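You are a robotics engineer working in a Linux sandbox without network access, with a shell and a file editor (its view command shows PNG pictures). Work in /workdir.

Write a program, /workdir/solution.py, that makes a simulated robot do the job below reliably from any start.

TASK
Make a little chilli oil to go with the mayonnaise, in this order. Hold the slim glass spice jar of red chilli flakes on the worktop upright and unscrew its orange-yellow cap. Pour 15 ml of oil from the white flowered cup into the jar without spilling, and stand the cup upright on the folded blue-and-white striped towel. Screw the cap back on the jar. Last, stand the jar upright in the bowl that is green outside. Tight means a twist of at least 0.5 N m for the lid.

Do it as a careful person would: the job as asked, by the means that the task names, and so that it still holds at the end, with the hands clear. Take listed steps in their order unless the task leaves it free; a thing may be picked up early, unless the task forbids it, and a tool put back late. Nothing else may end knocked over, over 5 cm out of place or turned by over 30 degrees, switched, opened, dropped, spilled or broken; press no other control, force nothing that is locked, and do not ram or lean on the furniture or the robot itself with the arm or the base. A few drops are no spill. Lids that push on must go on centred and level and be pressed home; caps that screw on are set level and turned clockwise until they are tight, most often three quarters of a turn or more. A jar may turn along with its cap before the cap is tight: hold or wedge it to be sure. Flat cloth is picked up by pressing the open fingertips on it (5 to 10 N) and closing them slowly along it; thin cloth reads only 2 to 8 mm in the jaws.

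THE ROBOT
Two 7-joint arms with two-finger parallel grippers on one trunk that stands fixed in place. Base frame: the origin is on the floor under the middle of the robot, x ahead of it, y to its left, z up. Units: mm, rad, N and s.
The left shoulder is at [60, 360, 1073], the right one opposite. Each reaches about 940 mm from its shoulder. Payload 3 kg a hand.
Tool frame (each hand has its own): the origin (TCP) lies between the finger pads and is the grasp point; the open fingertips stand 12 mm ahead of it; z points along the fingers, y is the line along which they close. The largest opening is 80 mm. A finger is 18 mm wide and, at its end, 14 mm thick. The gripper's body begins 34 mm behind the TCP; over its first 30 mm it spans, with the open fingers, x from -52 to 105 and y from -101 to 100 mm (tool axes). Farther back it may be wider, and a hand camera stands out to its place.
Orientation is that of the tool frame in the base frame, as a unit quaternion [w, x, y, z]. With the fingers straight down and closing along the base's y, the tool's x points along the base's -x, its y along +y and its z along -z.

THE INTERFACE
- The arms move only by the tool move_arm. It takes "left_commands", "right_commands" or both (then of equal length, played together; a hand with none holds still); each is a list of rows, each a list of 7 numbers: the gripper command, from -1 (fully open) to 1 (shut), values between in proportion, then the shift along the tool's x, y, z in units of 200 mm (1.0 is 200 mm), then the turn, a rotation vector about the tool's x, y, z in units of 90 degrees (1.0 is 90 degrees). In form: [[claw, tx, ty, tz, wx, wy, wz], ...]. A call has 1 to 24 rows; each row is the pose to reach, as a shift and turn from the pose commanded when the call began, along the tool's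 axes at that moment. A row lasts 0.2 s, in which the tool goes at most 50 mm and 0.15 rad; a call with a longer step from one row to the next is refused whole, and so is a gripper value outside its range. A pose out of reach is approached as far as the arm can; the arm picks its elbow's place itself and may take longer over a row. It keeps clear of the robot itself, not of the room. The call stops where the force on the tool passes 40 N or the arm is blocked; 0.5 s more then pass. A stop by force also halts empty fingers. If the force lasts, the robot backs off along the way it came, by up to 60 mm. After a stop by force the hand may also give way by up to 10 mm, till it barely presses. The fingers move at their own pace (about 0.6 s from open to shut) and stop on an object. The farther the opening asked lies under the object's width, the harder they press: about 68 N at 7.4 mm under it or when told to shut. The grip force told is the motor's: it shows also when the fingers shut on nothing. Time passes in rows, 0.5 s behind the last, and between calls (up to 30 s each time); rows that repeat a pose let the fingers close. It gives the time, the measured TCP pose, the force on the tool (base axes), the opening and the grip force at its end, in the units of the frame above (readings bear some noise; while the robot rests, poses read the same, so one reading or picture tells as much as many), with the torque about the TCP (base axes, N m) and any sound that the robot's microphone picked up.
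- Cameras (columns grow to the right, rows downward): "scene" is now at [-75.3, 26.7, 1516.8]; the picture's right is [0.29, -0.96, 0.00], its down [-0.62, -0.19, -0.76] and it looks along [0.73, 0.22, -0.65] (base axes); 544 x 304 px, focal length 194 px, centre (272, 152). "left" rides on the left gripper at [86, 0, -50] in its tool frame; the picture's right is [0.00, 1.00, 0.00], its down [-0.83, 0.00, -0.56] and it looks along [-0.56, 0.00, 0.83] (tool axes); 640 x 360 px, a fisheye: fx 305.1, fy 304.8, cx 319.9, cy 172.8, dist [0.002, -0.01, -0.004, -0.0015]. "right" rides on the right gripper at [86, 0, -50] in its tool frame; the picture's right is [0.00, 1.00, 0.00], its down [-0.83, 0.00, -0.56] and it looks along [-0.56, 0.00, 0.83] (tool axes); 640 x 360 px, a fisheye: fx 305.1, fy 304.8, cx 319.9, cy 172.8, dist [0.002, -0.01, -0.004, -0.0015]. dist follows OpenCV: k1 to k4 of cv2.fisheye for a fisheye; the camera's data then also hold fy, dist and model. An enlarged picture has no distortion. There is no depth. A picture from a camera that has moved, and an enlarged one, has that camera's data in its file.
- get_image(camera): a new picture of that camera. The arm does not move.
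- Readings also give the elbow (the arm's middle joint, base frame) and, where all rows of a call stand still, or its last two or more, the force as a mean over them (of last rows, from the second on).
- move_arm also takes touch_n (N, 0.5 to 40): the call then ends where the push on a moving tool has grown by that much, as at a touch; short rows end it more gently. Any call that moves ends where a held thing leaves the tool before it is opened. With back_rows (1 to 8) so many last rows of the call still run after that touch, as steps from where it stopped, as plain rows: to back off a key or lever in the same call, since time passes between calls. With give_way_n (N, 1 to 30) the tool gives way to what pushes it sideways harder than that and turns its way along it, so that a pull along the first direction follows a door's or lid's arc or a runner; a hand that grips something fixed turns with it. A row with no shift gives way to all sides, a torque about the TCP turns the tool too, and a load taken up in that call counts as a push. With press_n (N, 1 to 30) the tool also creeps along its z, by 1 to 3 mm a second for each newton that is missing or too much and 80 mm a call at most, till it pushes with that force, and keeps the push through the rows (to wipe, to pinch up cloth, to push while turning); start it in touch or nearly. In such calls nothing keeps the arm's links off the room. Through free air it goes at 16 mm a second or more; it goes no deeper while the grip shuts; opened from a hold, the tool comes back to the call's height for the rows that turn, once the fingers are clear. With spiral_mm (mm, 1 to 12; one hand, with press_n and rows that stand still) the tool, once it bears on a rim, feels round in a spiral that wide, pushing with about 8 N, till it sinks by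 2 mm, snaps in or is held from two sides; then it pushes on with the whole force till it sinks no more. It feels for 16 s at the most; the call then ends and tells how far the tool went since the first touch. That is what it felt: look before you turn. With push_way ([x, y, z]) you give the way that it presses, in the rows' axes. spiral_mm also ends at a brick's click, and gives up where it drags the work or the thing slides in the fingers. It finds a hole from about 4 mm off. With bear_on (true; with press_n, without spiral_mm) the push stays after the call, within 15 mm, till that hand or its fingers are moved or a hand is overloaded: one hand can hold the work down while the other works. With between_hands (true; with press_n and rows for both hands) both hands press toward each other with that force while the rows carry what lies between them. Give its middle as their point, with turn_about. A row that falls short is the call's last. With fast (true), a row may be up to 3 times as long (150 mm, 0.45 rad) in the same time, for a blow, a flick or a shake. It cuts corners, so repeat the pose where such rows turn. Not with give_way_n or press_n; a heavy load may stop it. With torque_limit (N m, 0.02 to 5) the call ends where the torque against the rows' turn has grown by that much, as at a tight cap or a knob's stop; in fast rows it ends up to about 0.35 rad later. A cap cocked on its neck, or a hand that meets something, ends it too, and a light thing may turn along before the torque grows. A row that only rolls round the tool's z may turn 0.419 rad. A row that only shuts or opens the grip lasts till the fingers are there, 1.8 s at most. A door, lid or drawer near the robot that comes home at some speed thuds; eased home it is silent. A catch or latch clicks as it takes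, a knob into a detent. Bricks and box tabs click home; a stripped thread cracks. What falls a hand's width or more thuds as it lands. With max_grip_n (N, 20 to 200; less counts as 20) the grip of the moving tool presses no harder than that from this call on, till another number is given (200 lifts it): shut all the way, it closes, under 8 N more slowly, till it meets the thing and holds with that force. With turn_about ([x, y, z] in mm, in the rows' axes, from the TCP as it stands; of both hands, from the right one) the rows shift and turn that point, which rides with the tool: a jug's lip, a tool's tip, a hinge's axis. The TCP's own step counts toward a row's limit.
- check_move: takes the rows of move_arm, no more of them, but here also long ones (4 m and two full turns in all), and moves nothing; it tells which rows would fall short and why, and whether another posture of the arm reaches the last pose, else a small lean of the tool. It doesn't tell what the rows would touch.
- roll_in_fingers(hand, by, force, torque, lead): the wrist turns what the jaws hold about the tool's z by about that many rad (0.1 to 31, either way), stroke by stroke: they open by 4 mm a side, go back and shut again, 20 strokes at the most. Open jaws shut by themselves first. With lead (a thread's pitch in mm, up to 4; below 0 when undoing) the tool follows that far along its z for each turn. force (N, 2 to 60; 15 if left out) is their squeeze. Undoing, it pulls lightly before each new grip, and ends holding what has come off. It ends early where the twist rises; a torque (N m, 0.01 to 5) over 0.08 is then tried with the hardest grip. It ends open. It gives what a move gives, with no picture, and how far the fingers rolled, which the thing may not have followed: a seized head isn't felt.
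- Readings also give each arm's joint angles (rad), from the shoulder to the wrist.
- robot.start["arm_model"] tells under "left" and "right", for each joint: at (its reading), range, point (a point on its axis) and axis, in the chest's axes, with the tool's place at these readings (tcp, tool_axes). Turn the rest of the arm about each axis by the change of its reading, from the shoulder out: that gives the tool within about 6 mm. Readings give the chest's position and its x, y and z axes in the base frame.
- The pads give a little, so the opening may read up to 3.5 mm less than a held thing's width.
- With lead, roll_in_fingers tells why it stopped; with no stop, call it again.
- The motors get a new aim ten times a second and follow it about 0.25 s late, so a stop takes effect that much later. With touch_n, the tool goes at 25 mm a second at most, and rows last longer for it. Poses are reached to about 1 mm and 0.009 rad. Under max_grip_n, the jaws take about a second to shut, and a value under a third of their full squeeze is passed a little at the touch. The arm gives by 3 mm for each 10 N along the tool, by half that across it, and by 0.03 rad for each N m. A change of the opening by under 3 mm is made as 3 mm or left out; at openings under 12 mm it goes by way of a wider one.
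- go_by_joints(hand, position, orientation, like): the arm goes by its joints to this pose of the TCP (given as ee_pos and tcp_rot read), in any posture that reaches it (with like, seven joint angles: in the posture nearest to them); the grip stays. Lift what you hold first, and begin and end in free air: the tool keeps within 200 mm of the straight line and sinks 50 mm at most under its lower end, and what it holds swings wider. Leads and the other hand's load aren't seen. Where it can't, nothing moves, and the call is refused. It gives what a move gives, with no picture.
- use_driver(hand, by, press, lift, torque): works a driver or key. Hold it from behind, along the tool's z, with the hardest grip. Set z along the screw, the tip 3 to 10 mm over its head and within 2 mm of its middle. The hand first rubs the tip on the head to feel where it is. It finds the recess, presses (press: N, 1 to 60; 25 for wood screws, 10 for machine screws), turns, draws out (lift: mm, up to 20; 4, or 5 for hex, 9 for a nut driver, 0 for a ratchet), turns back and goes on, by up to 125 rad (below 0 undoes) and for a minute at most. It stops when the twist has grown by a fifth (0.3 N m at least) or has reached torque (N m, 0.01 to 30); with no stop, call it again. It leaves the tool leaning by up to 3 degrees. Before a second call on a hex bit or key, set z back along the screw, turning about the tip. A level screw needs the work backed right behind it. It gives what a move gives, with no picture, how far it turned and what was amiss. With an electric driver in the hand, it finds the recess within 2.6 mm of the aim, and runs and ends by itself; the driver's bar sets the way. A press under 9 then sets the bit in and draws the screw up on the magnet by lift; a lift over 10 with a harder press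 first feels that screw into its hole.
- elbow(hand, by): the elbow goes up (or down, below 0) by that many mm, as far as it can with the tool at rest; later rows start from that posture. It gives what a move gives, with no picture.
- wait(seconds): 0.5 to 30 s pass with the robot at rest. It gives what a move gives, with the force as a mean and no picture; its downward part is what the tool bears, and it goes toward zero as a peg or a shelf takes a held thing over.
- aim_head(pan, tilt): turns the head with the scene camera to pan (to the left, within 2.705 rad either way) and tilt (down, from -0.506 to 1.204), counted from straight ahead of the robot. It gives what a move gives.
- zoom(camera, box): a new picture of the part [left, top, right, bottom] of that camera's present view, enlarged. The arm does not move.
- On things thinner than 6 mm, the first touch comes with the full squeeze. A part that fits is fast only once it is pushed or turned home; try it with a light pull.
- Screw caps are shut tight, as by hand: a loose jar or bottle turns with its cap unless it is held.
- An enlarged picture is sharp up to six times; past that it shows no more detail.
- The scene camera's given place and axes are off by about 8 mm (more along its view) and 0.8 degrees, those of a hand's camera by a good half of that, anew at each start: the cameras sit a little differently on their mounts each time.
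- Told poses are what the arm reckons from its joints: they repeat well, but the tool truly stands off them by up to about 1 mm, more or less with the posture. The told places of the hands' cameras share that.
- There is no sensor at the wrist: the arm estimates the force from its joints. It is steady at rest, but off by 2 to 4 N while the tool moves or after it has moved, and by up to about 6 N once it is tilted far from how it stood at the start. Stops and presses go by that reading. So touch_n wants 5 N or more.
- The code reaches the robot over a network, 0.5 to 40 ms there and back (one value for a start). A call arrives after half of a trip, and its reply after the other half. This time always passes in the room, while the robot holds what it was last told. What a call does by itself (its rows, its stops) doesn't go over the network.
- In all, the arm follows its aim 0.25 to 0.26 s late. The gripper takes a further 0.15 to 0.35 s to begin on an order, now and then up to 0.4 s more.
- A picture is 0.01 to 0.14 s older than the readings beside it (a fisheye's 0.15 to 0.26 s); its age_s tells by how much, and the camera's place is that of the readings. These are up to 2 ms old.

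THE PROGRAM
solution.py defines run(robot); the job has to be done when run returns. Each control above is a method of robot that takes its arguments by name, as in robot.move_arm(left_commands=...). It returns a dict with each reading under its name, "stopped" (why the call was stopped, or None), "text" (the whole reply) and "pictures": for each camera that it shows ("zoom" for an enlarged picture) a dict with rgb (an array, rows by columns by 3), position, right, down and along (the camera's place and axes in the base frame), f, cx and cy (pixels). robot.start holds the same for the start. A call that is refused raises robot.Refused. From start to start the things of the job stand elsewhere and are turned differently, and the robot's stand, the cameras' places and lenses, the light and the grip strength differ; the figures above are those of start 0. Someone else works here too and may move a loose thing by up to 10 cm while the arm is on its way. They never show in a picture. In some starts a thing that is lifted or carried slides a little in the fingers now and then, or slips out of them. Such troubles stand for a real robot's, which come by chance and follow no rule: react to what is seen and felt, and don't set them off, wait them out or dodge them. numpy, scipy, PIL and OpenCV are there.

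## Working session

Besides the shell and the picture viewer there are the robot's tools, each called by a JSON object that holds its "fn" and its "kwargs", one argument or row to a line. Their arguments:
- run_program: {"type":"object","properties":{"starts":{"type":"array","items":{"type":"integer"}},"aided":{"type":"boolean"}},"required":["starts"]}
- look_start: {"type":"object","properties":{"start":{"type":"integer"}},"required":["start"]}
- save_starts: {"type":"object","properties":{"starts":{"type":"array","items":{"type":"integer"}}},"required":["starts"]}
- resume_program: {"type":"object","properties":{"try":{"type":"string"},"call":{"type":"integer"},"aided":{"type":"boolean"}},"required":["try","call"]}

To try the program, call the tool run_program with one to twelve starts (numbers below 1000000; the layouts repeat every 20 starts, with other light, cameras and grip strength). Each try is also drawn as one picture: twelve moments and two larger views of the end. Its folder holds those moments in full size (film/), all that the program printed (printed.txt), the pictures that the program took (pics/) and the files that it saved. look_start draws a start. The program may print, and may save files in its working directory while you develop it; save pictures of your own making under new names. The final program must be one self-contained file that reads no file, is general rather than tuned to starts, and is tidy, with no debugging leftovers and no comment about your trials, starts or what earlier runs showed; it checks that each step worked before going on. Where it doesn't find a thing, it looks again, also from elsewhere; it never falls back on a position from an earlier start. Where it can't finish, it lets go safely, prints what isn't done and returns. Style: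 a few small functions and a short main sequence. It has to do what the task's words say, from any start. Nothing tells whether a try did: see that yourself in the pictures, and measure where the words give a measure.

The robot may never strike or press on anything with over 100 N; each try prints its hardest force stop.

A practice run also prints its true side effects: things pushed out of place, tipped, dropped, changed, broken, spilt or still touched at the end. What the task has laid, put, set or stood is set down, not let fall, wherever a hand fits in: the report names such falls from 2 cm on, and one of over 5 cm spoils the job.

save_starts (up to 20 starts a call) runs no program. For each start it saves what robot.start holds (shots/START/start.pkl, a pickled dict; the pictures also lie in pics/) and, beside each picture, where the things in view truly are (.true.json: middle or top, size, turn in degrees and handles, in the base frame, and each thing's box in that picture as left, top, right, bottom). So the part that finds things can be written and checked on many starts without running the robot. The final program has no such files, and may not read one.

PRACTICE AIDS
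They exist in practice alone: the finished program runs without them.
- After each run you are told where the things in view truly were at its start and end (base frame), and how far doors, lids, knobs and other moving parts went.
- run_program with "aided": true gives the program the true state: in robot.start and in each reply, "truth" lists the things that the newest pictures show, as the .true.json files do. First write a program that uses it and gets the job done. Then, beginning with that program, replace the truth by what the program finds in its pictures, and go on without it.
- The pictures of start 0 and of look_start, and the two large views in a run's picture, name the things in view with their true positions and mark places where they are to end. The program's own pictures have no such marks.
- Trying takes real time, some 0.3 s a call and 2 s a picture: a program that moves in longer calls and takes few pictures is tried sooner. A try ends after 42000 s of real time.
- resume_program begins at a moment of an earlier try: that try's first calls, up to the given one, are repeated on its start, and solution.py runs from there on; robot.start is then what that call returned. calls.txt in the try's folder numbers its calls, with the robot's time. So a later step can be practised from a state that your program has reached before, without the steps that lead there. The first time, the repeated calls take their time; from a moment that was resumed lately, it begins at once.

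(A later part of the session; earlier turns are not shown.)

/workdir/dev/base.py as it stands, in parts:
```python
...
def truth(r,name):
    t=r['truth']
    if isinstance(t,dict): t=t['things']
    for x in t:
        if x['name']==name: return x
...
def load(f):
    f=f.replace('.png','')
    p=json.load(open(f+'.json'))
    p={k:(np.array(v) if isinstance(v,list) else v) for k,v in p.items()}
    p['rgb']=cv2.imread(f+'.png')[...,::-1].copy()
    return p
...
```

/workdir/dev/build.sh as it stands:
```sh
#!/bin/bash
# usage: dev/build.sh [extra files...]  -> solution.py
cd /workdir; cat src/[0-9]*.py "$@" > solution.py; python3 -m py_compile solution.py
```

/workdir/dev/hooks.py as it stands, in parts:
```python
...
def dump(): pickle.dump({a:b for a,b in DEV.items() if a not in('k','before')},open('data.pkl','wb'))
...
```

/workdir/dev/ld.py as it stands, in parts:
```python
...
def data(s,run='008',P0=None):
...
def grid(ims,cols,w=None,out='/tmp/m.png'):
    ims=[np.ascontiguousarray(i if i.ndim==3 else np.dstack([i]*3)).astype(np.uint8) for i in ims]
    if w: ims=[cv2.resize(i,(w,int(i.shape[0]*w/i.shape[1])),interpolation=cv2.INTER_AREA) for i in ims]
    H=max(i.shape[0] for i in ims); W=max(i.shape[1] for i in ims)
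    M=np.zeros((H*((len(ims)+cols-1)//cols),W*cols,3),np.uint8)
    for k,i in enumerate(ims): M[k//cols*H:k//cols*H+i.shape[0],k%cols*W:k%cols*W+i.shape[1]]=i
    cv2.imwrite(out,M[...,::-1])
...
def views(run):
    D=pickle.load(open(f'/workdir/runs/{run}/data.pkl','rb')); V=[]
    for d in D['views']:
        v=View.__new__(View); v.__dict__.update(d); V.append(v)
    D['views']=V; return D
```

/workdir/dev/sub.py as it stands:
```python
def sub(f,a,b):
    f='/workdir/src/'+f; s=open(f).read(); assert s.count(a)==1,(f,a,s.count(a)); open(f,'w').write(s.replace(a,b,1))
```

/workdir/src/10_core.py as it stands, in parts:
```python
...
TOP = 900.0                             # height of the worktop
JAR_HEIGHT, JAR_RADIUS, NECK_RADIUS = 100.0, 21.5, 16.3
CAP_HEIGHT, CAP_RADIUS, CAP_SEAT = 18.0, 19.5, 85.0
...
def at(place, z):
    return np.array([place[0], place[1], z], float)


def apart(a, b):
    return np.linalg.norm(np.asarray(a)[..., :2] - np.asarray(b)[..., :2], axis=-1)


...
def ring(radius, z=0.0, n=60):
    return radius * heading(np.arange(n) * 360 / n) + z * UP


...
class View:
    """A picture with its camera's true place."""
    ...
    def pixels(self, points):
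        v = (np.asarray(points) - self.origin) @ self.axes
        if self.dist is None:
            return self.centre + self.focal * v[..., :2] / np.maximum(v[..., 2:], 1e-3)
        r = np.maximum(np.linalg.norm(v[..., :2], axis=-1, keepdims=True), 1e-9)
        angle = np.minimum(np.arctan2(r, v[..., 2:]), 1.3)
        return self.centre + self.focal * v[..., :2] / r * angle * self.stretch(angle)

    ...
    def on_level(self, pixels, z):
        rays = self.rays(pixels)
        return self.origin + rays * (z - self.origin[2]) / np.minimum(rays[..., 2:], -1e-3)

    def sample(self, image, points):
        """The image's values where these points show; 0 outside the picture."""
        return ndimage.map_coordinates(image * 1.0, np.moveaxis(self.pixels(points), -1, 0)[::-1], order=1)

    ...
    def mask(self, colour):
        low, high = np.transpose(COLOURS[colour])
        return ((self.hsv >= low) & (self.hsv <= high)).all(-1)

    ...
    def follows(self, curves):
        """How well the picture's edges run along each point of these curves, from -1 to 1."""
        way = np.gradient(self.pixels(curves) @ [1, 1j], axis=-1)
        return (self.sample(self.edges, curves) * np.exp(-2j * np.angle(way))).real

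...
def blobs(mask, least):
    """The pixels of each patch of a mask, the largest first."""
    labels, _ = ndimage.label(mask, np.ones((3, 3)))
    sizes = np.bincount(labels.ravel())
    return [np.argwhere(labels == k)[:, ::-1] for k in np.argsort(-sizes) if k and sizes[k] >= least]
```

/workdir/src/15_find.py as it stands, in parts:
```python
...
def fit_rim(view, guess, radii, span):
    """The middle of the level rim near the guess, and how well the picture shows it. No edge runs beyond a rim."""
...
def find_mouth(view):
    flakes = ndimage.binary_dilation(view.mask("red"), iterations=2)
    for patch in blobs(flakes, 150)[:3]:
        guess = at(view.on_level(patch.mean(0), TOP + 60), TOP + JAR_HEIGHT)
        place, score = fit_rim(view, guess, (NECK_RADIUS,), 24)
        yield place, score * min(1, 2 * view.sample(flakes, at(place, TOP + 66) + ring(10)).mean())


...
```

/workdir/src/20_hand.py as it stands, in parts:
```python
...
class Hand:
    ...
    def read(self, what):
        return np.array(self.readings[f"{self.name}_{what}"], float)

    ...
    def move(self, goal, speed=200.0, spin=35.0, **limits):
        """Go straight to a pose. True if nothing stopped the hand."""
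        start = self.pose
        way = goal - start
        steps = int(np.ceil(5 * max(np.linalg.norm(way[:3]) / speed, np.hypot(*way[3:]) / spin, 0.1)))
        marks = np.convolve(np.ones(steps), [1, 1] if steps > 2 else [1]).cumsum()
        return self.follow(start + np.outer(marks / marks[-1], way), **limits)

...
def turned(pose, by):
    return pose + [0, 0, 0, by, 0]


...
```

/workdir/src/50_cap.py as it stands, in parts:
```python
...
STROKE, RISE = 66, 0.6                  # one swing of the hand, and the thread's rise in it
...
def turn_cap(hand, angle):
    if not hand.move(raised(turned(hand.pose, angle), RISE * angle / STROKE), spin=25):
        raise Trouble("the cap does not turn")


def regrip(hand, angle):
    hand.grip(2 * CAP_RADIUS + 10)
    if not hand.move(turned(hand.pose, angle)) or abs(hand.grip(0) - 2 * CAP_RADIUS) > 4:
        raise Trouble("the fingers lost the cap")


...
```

```bash
cd /workdir && cat dev/ld.py && cat > /tmp/a.py <<'E'
exec(open('dev/ld.py').read())
V=views('034_start163')['views']
ims=[]
for i in (34,40):
    v=V[i]; print(v.lens, v.hand)
    r=list(find_mouth(v)); print(r)
    p=r[0][0]; t=at(v.truth['jar'],1000)
    c=v.pixels(t); x,y=int(c[0]),int(c[1])
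    for drawn in (0,1):
        im=cv2.resize(v.rgb,None,fx=4,fy=4,interpolation=cv2.INTER_CUBIC)
        if drawn:
            for q,col in((p,(255,0,0)),(t,(0,255,0))):
                for u in v.pixels(q+ring(NECK_RADIUS)): cv2.circle(im,(int(u[0]*4+2),int(u[1]*4+2)),1,col,-1)
        ims.append(np.ascontiguousarray(im[max(0,y*4-330):max(0,y*4-330)+660,x*4-330:x*4+330]))
grid(ims,2,600)
E
python3 /tmp/a.py
```

```text
import pickle,glob,sys,time,numpy as np,cv2
for f in sorted(glob.glob('/workdir/src/[0-9]*.py')): exec(open(f).read())
np.set_printoptions(precision=2, suppress=True, linewidth=200)
def padcal(V,P0=np.array([0,46,2.])):
    v=V[0]
    B=np.max([p.rgb.max(2)/np.percentile(p.rgb.max(2)[:,120:520],85) for p in V],0)
    bl=blobs(ndimage.binary_opening(B<0.45,np.ones((7,7))),500)
    A=[];b=[]
    for side in (-1,1):
        pad=P0*[1,side,1]
        u=v.pixels(v.tcp+v.tool@pad)
        p=min(bl,key=lambda p:np.linalg.norm(p.mean(0)-u))
        d=unit(v.rays(p).mean(0)@v.tool)
        M=np.eye(3)-np.outer(d,d); A.append(M); b.append(M@pad)
    return np.linalg.lstsq(np.vstack(A),np.hstack(b),rcond=None)[0]-[86,0,-50]
def data(s,run='008',P0=None):
    D=pickle.load(open(f'/workdir/runs/{run}_start{s}/data.pkl','rb'))
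    for k,d in D['views'].items():
        v=View.__new__(View); v.__dict__.update(d); D['views'][k]=v
    if P0 is not None:
        for h,names in (('L',['sL','jarL','cupL']),('R',['sR','cupR'])):
            lens=padcal([D['views'][n] for n in names if n in D['views']],P0)
            for n,v in D['views'].items():
                if h in n: v.origin=v.origin+v.tool@lens
    return D
S8=[0,3,4,5,7,9,12,13,17,18]
def grid(ims,cols,w=None,out='/tmp/m.png'):
    ims=[np.ascontiguousarray(i if i.ndim==3 else np.dstack([i]*3)).astype(np.uint8) for i in ims]
    if w: ims=[cv2.resize(i,(w,int(i.shape[0]*w/i.shape[1])),interpolation=cv2.INTER_AREA) for i in ims]
    H=max(i.shape[0] for i in ims); W=max(i.shape[1] for i in ims)
    M=np.zeros((H*((len(ims)+cols-1)//cols),W*cols,3),np.uint8)
    for k,i in enumerate(ims): M[k//cols*H:k//cols*H+i.shape[0],k%cols*W:k%cols*W+i.shape[1]]=i
    cv2.imwrite(out,M[...,::-1])
def draw(im,v,P,col=(255,0,255),k=1):
    for u in v.pixels(P).reshape(-1,2): cv2.circle(im,(int(round((u[0]+.5)*k-.5)),int(round((u[1]+.5)*k-.5))),1,col,-1)
def views(run):
    D=pickle.load(open(f'/workdir/runs/{run}/data.pkl','rb')); V=[]
    for d in D['views']:
        v=View.__new__(View); v.__dict__.update(d); V.append(v)
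    D['views']=V; return D
[-0.65 -7.12  3.72] right
[(array([ 555.39,   96.83, 1000.  ]), np.float64(0.572157848193278)), (array([ 554.23,   99.24, 1000.  ]), np.float64(0.5462784872049267))]
[-4.99  3.66  1.64] left
[(array([ 558.24,  100.64, 1000.  ]), np.float64(0.7999853391269903)), (array([ 558.36,  100.5 , 1000.  ]), np.float64(0.8023609260926292))]
```

View /tmp/m.png

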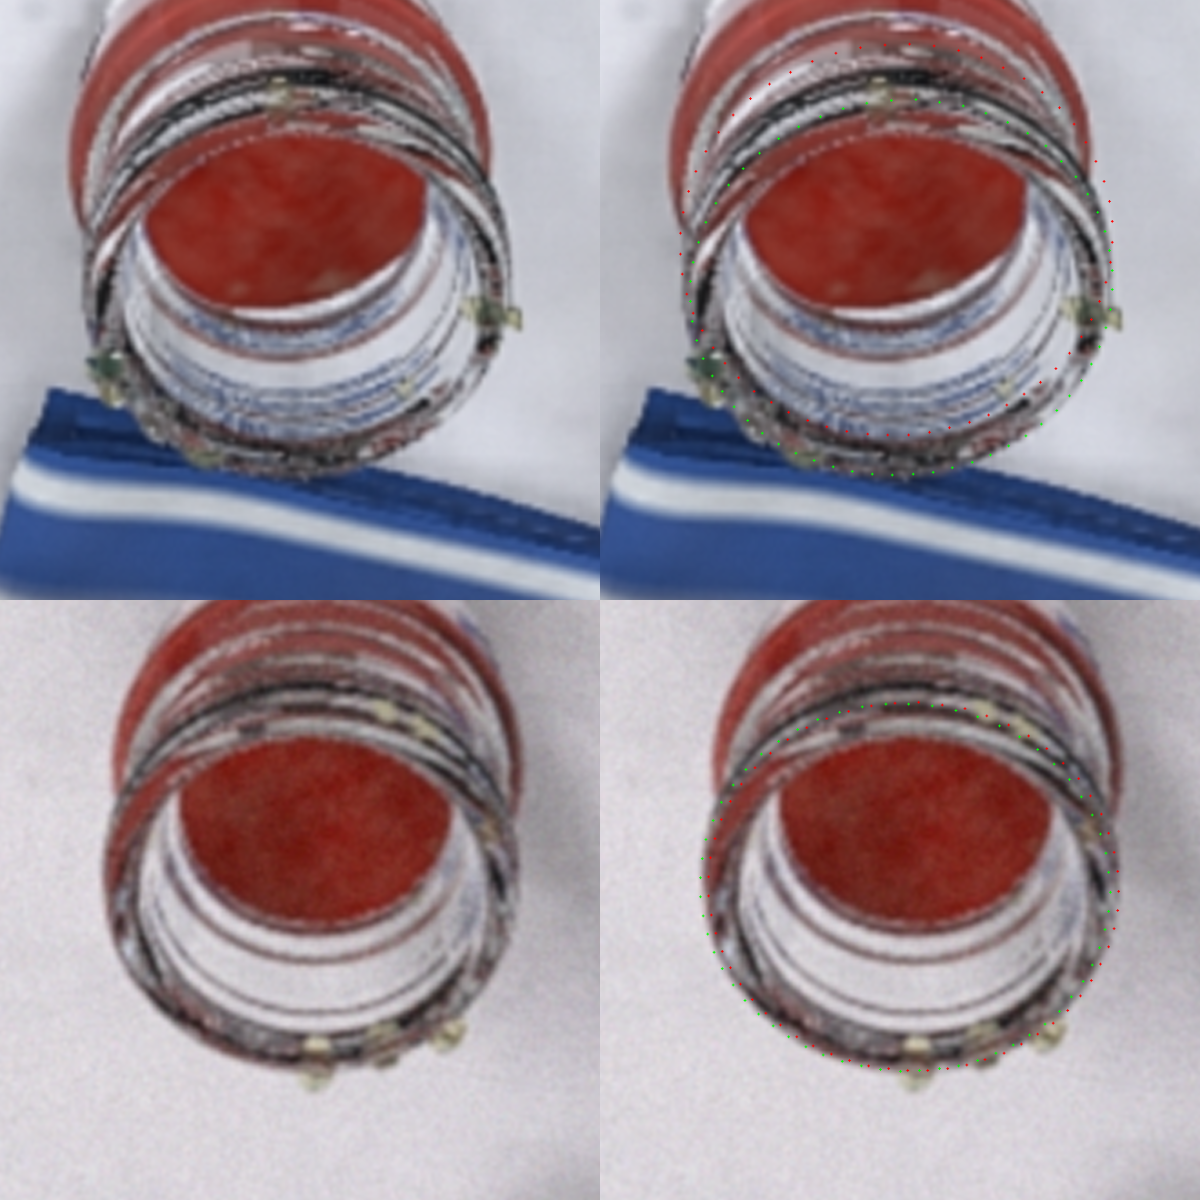

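```bash
cd /workdir && cat > /tmp/a.py <<'E'
exec(open('dev/ld.py').read())
import os
S=[]
for d in sorted(glob.glob('runs/0[23]*_start*/data.pkl')):
    run=d.split('/')[1]
    if run[:3] not in('023','024','025','031','034'): continue
    try: V=views(run)['views']
    except Exception as e: continue
    for i,v in enumerate(V):
        T=v.truth
        if 'jar' in T and v.dist is not None and abs(T['jar'][2]-950)<2 and 'cap' in T and apart(T['cap'],T['jar'])>30 and apart(v.tcp,T['jar'])<140 and v.tcp[2]<1100 and v.tag in('sight_mouth','pour_oil'):
            v.__dict__.pop('hsv',None); v.__dict__.pop('edges',None)
            S.append((run,i,v.__dict__))
print(len(S)); pickle.dump(S,open('/tmp/mouths.pkl','wb'))
E
python3 /tmp/a.py
cat > /tmp/b.py <<'E'
exec(open('dev/ld.py').read())
S=pickle.load(open('/tmp/mouths.pkl','rb'))
def mk(d): v=View.__new__(View); v.__dict__.update(d); return v
VS=[(r,i,mk(d)) for r,i,d in S]
# radial profile of the edge score about the truth
for tag in('sight_mouth','pour_oil'):
    rs=np.arange(11,19,0.4); P=[]
    for r,i,v in VS:
        if v.tag!=tag: continue
        p,s=max(find_mouth(v),key=lambda x:x[1],default=(None,0))
        if p is None or apart(p,v.truth['jar'])>2: print('bad',r,i,tag,s,p,v.truth['jar']); continue
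        P.append([v.follows(p+ring(x)).mean() for x in rs])
    print(tag,len(P)); print(np.c_[rs,np.mean(P,0),np.min(P,0)].T)
E
python3 /tmp/b.py
```

```text
0
sight_mouth 0
numpy/_core/fromnumeric.py:3860: RuntimeWarning: Mean of empty slice.
  return _methods._mean(a, axis=axis, dtype=dtype,
numpy/_core/_methods.py:144: RuntimeWarning: invalid value encountered in scalar divide
  ret = ret.dtype.type(ret / rcount)
Traceback (most recent call last):
  File "/tmp/b.py", line 13, in <module>
    print(tag,len(P)); print(np.c_[rs,np.mean(P,0),np.min(P,0)].T)
                                                   ~~~~~~^^^^^
ValueError: zero-size array to reduction operation minimum which has no identity
```

```bash
cd /workdir && cat > /tmp/c.py <<'E'
exec(open('dev/ld.py').read())
V=views('034_start163')['views']
print([(i,v.tag) for i,v in enumerate(V)])
E
python3 /tmp/c.py; ls runs | tail -60 | tr '\n' ' '
```

```text
[(0, 'persist'), (1, 'persist'), (2, 'persist'), (3, 'persist'), (4, 'sight'), (5, 'confirm'), (6, 'sight'), (7, 'sight'), (8, 'sight'), (9, 'lay_cap_down'), (10, 'confirm'), (11, 'sight'), (12, 'confirm'), (13, 'sight'), (14, '_myg'), (15, '_myg'), (16, 'persist'), (17, 'tip'), (18, 'tip'), (19, 'tip'), (20, 'tip'), (21, 'tip'), (22, 'tip'), (23, 'tip'), (24, 'tip'), (25, 'tip'), (26, 'tip'), (27, 'tip'), (28, 'tip'), (29, 'tip'), (30, '_myg'), (31, 'stand_cup_on_towel'), (32, 'confirm'), (33, 'sight'), (34, 'put_cap_on'), (35, 'persist'), (36, 'persist'), (37, 'persist'), (38, 'persist'), (39, 'sight'), (40, 'put_cap_on'), (41, 'confirm'), (42, 'sight'), (43, 'sight'), (44, 'sight'), (45, 'persist'), (46, 'persist'), (47, 'persist'), (48, 'persist'), (49, 'sight'), (50, 'persist'), (51, 'confirm')]
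022_start1 022_start13 022_start17 022_start7 022_start9 023_start100 023_start102 023_start103 023_start104 023_start105 023_start106 023_start108 023_start110 024_start100 024_start102 024_start110 024_start111 024_start112 024_start114 024_start115 024_start116 024_start118 024_start119 025_start100 025_start102 025_start112 025_start118 025_start120 025_start123 025_start125 025_start126 025_start128 025_start133 025_start134 025_start136 026_start118 027_start118 028_start118 029_start118 030_start120 031_start100 031_start118 031_start120 031_start140 031_start142 031_start144 031_start147 031_start149 031_start151 031_start157 032_start118 033_start118 034_start160 034_start161 034_start163 034_start165 034_start166 034_start168 034_start169 034_start178 
```

```bash
cd /workdir && sed -i "s/v.tag in('sight_mouth','pour_oil')/v.opening>30 and v.opening<78 and v.tcp[2]>990 and getattr(v,'tag','') in('lay_cap_down','put_cap_on','persist')/" /tmp/a.py && python3 /tmp/a.py && sed -i "s/for tag in('sight_mouth','pour_oil')/for tag in('lay_cap_down','put_cap_on','persist')/" /tmp/b.py && python3 /tmp/b.py
```

```text
184
bad 025_start123 9 lay_cap_down 0.570149407265237 [ 556.31  100.16 1000.  ] [561. 103. 950.]
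bad 025_start133 7 lay_cap_down 0.6711780317714283 [ 660.5   194.76 1000.  ] [664. 194. 950.]
bad 034_start163 9 lay_cap_down 0.5883777227967344 [ 554.76   99.47 1000.  ] [558. 100. 950.]
lay_cap_down 41
[[11.   11.4  11.8  12.2  12.6  13.   13.4  13.8  14.2  14.6  15.   15.4  15.8  16.2  16.6  17.   17.4  17.8  18.2  18.6 ]
 [ 0.31  0.34  0.37  0.38  0.37  0.38  0.49  0.62  0.7   0.59  0.46  0.48  0.63  0.81  0.75  0.57  0.36  0.25  0.19  0.19]
 [ 0.14  0.15  0.19  0.15  0.13  0.09  0.12  0.26  0.44  0.42  0.28  0.27  0.37  0.72  0.56  0.37  0.21  0.05  0.08  0.07]]
bad 023_start110 43 put_cap_on 0.7645274946540425 [ 558.23   54.51 1000.  ] [556.  54. 950.]
bad 025_start133 27 put_cap_on 0.70230790933888 [ 661.77  195.04 1000.  ] [664. 194. 950.]
bad 034_start163 34 put_cap_on 0.572157848193278 [ 555.39   96.83 1000.  ] [558. 100. 950.]
put_cap_on 39
[[11.   11.4  11.8  12.2  12.6  13.   13.4  13.8  14.2  14.6  15.   15.4  15.8  16.2  16.6  17.   17.4  17.8  18.2  18.6 ]
 [ 0.31  0.32  0.35  0.36  0.34  0.35  0.45  0.59  0.64  0.53  0.41  0.47  0.61  0.78  0.71  0.55  0.36  0.25  0.22  0.18]
 [ 0.07  0.14  0.09  0.09  0.19  0.21  0.24  0.41  0.4   0.39  0.28  0.25  0.28  0.66  0.58  0.39  0.17  0.14  0.12  0.04]]
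bad 023_start103 17 persist 0.6819697406039544 [ 538.28   18.93 1000.  ] [540.  20. 950.]
bad 024_start100 26 persist 0.7479461784865226 [ 600.04  197.74 1000.  ] [599. 200. 950.]
bad 024_start119 15 persist 0.7920673922951574 [ 595.05  160.89 1000.  ] [594. 159. 950.]
bad 025_start126 14 persist 0.7377670482859933 [ 561.08   42.18 1000.  ] [560.  40. 950.]
bad 031_start118 159 persist 0.7751311357755312 [ 597.98  -61.18 1000.  ] [600. -61. 950.]
bad 031_start120 16 persist 0.7090478200516037 [ 598.55   40.59 1000.  ] [597.  39. 950.]
persist 92
[[11.   11.4  11.8  12.2  12.6  13.   13.4  13.8  14.2  14.6  15.   15.4  15.8  16.2  16.6  17.   17.4  17.8  18.2  18.6 ]
 [ 0.29  0.31  0.33  0.36  0.38  0.4   0.46  0.59  0.68  0.57  0.45  0.5   0.62  0.78  0.73  0.6   0.41  0.27  0.21  0.19]
 [ 0.14  0.18  0.23  0.19  0.23  0.27  0.26  0.33  0.41  0.41  0.28  0.36  0.42  0.66  0.6   0.35  0.24  0.14  0.06  0.09]]
```

```bash
cd /workdir && cat > /tmp/a2.py <<'E'
exec(open('dev/ld.py').read())
S=[]
for d in sorted(glob.glob('runs/0[23]*_start*/data.pkl')):
    run=d.split('/')[1]
    if run[:3] not in('023','024','025','031','034'): continue
    try: V=views(run)['views']
    except Exception as e: continue
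    for i,v in enumerate(V):
        T=v.truth
        if 'jar' in T and v.dist is not None and abs(T['jar'][2]-950)<2 and 'cap' in T and apart(T['cap'],T['jar'])>30 and v.tcp[2]>1200:
            v.__dict__.pop('hsv',None); v.__dict__.pop('edges',None); v.tag='survey'
            S.append((run,i,v.__dict__))
print(len(S)); pickle.dump(S,open('/tmp/mouths_far.pkl','wb'))
E
python3 /tmp/a2.py
cat > /tmp/b.py <<'E'
exec(open('dev/ld.py').read())
S=pickle.load(open('/tmp/mouths.pkl','rb'))
S=[s for s in S if not(s[0]=='031_start118' and s[1]>40)]+pickle.load(open('/tmp/mouths_far.pkl','rb'))[::2]
def mk(d): v=View.__new__(View); v.__dict__.update(d); return v
VS=[(r,i,mk(d)) for r,i,d in S]
def fm(view,radii):
    flakes = ndimage.binary_dilation(view.mask("red"), iterations=2)
    for patch in blobs(flakes, 150)[:3]:
        guess = at(view.on_level(patch.mean(0), TOP + 60), TOP + JAR_HEIGHT)
        place, score = fit_rim(view, guess, radii, 24)
        yield place, score * min(1, 2 * view.sample(flakes, at(place, TOP + 66) + ring(10)).mean())
for radii in((16.3,),(14.15,16.3),(14.15,16.3,16.3)):
  print(radii)
  for tag in('lay_cap_down','put_cap_on','persist','survey'):
    E=[];SC=[]
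    for r,i,v in VS:
        if v.tag!=tag: continue
        p,s=max(fm(v,radii),key=lambda x:x[1],default=(np.zeros(3),0))
        E.append(apart(p,v.truth['jar'])); SC.append(s)
    E=np.array(E);SC=np.array(SC); ok=SC>0.55
    print(' ',tag,len(E),'found',ok.sum(),'err med %.2f'%np.median(E[ok]),'top',np.sort(E[ok])[-4:],'low scores',np.sort(SC)[:5])
E
time python3 /tmp/b.py
```

```text
132
(16.3,)
  lay_cap_down 44 found 44 err med 0.80 top [1.83 3.28 3.59 5.48] low scores [0.57 0.59 0.67 0.74 0.75]
  put_cap_on 42 found 42 err med 0.79 top [1.81 2.28 2.46 4.11] low scores [0.57 0.7  0.72 0.72 0.72]
  persist 56 found 56 err med 1.09 top [2.17 2.22 2.43 2.49] low scores [0.61 0.65 0.68 0.68 0.68]
  survey 66 found 66 err med 1.43 top [3.81 3.9  3.95 4.19] low scores [0.59 0.6  0.6  0.61 0.61]
(14.15, 16.3)
  lay_cap_down 44 found 42 err med 0.79 top [1.63 1.82 1.84 1.88] low scores [0.52 0.53 0.66 0.71 0.72]
  put_cap_on 42 found 41 err med 0.79 top [1.48 1.93 2.11 2.28] low scores [0.52 0.64 0.65 0.66 0.66]
  persist 56 found 56 err med 1.04 top [2.17 2.21 2.4  2.44] low scores [0.62 0.64 0.64 0.65 0.65]
  survey 66 found 57 err med 1.60 top [3.46 3.72 4.11 4.19] low scores [0.5  0.52 0.54 0.54 0.54]
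(14.15, 16.3, 16.3)
  lay_cap_down 44 found 42 err med 0.79 top [1.48 1.63 1.84 1.88] low scores [0.54 0.55 0.7  0.71 0.74]
  put_cap_on 42 found 41 err med 0.79 top [1.61 1.81 2.28 2.28] low scores [0.52 0.65 0.65 0.69 0.69]
  persist 56 found 56 err med 1.04 top [1.93 2.22 2.32 2.48] low scores [0.62 0.63 0.64 0.66 0.66]
  survey 66 found 65 err med 1.55 top [3.59 3.79 3.82 3.99] low scores [0.53 0.57 0.58 0.58 0.59]
real	3m51.733s
user	3m38.933s
sys	0m12.770s
```

```bash
cd /workdir && cat > /tmp/e.py <<'E'
exec(open('dev/sub.py').read())
sub('10_core.py',"JAR_HEIGHT, JAR_RADIUS, NECK_RADIUS = 100.0, 21.5, 16.3","JAR_HEIGHT, JAR_RADIUS, NECK_RADIUS, NECK_BORE = 100.0, 21.5, 16.3, 14.15")
sub('15_find.py',"""fit_rim(view, guess, (NECK_RADIUS,), 24)
        yield place, score * min(1, 2 * view""","""fit_rim(view, guess, (NECK_BORE, NECK_RADIUS), 24)
        yield place, score * min(1.15, 2.3 * view""")
sub('50_cap.py',"RISE * angle / STROKE), spin=25)","RISE * angle / STROKE), spin=20)")
sub('50_cap.py',"if not hand.move(turned(hand.pose, angle)) or","if not hand.move(turned(hand.pose, angle), spin=20) or")
E
python3 /tmp/e.py && grep -n "NECK_BORE\|spin=20" src/*.py && bash dev/build.sh dev/hooks.py
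```

```text
src/10_core.py:17:JAR_HEIGHT, JAR_RADIUS, NECK_RADIUS, NECK_BORE = 100.0, 21.5, 16.3, 14.15
src/15_find.py:71:        place, score = fit_rim(view, guess, (NECK_BORE, NECK_RADIUS), 24)
src/40_handling.py:70:                hand.move(pose, speed=60, spin=20)
src/50_cap.py:71:    if not hand.move(raised(turned(hand.pose, angle), RISE * angle / STROKE), spin=20):
src/50_cap.py:77:    if not hand.move(turned(hand.pose, angle), spin=20) or abs(hand.grip(0) - 2 * CAP_RADIUS) > 4:
```

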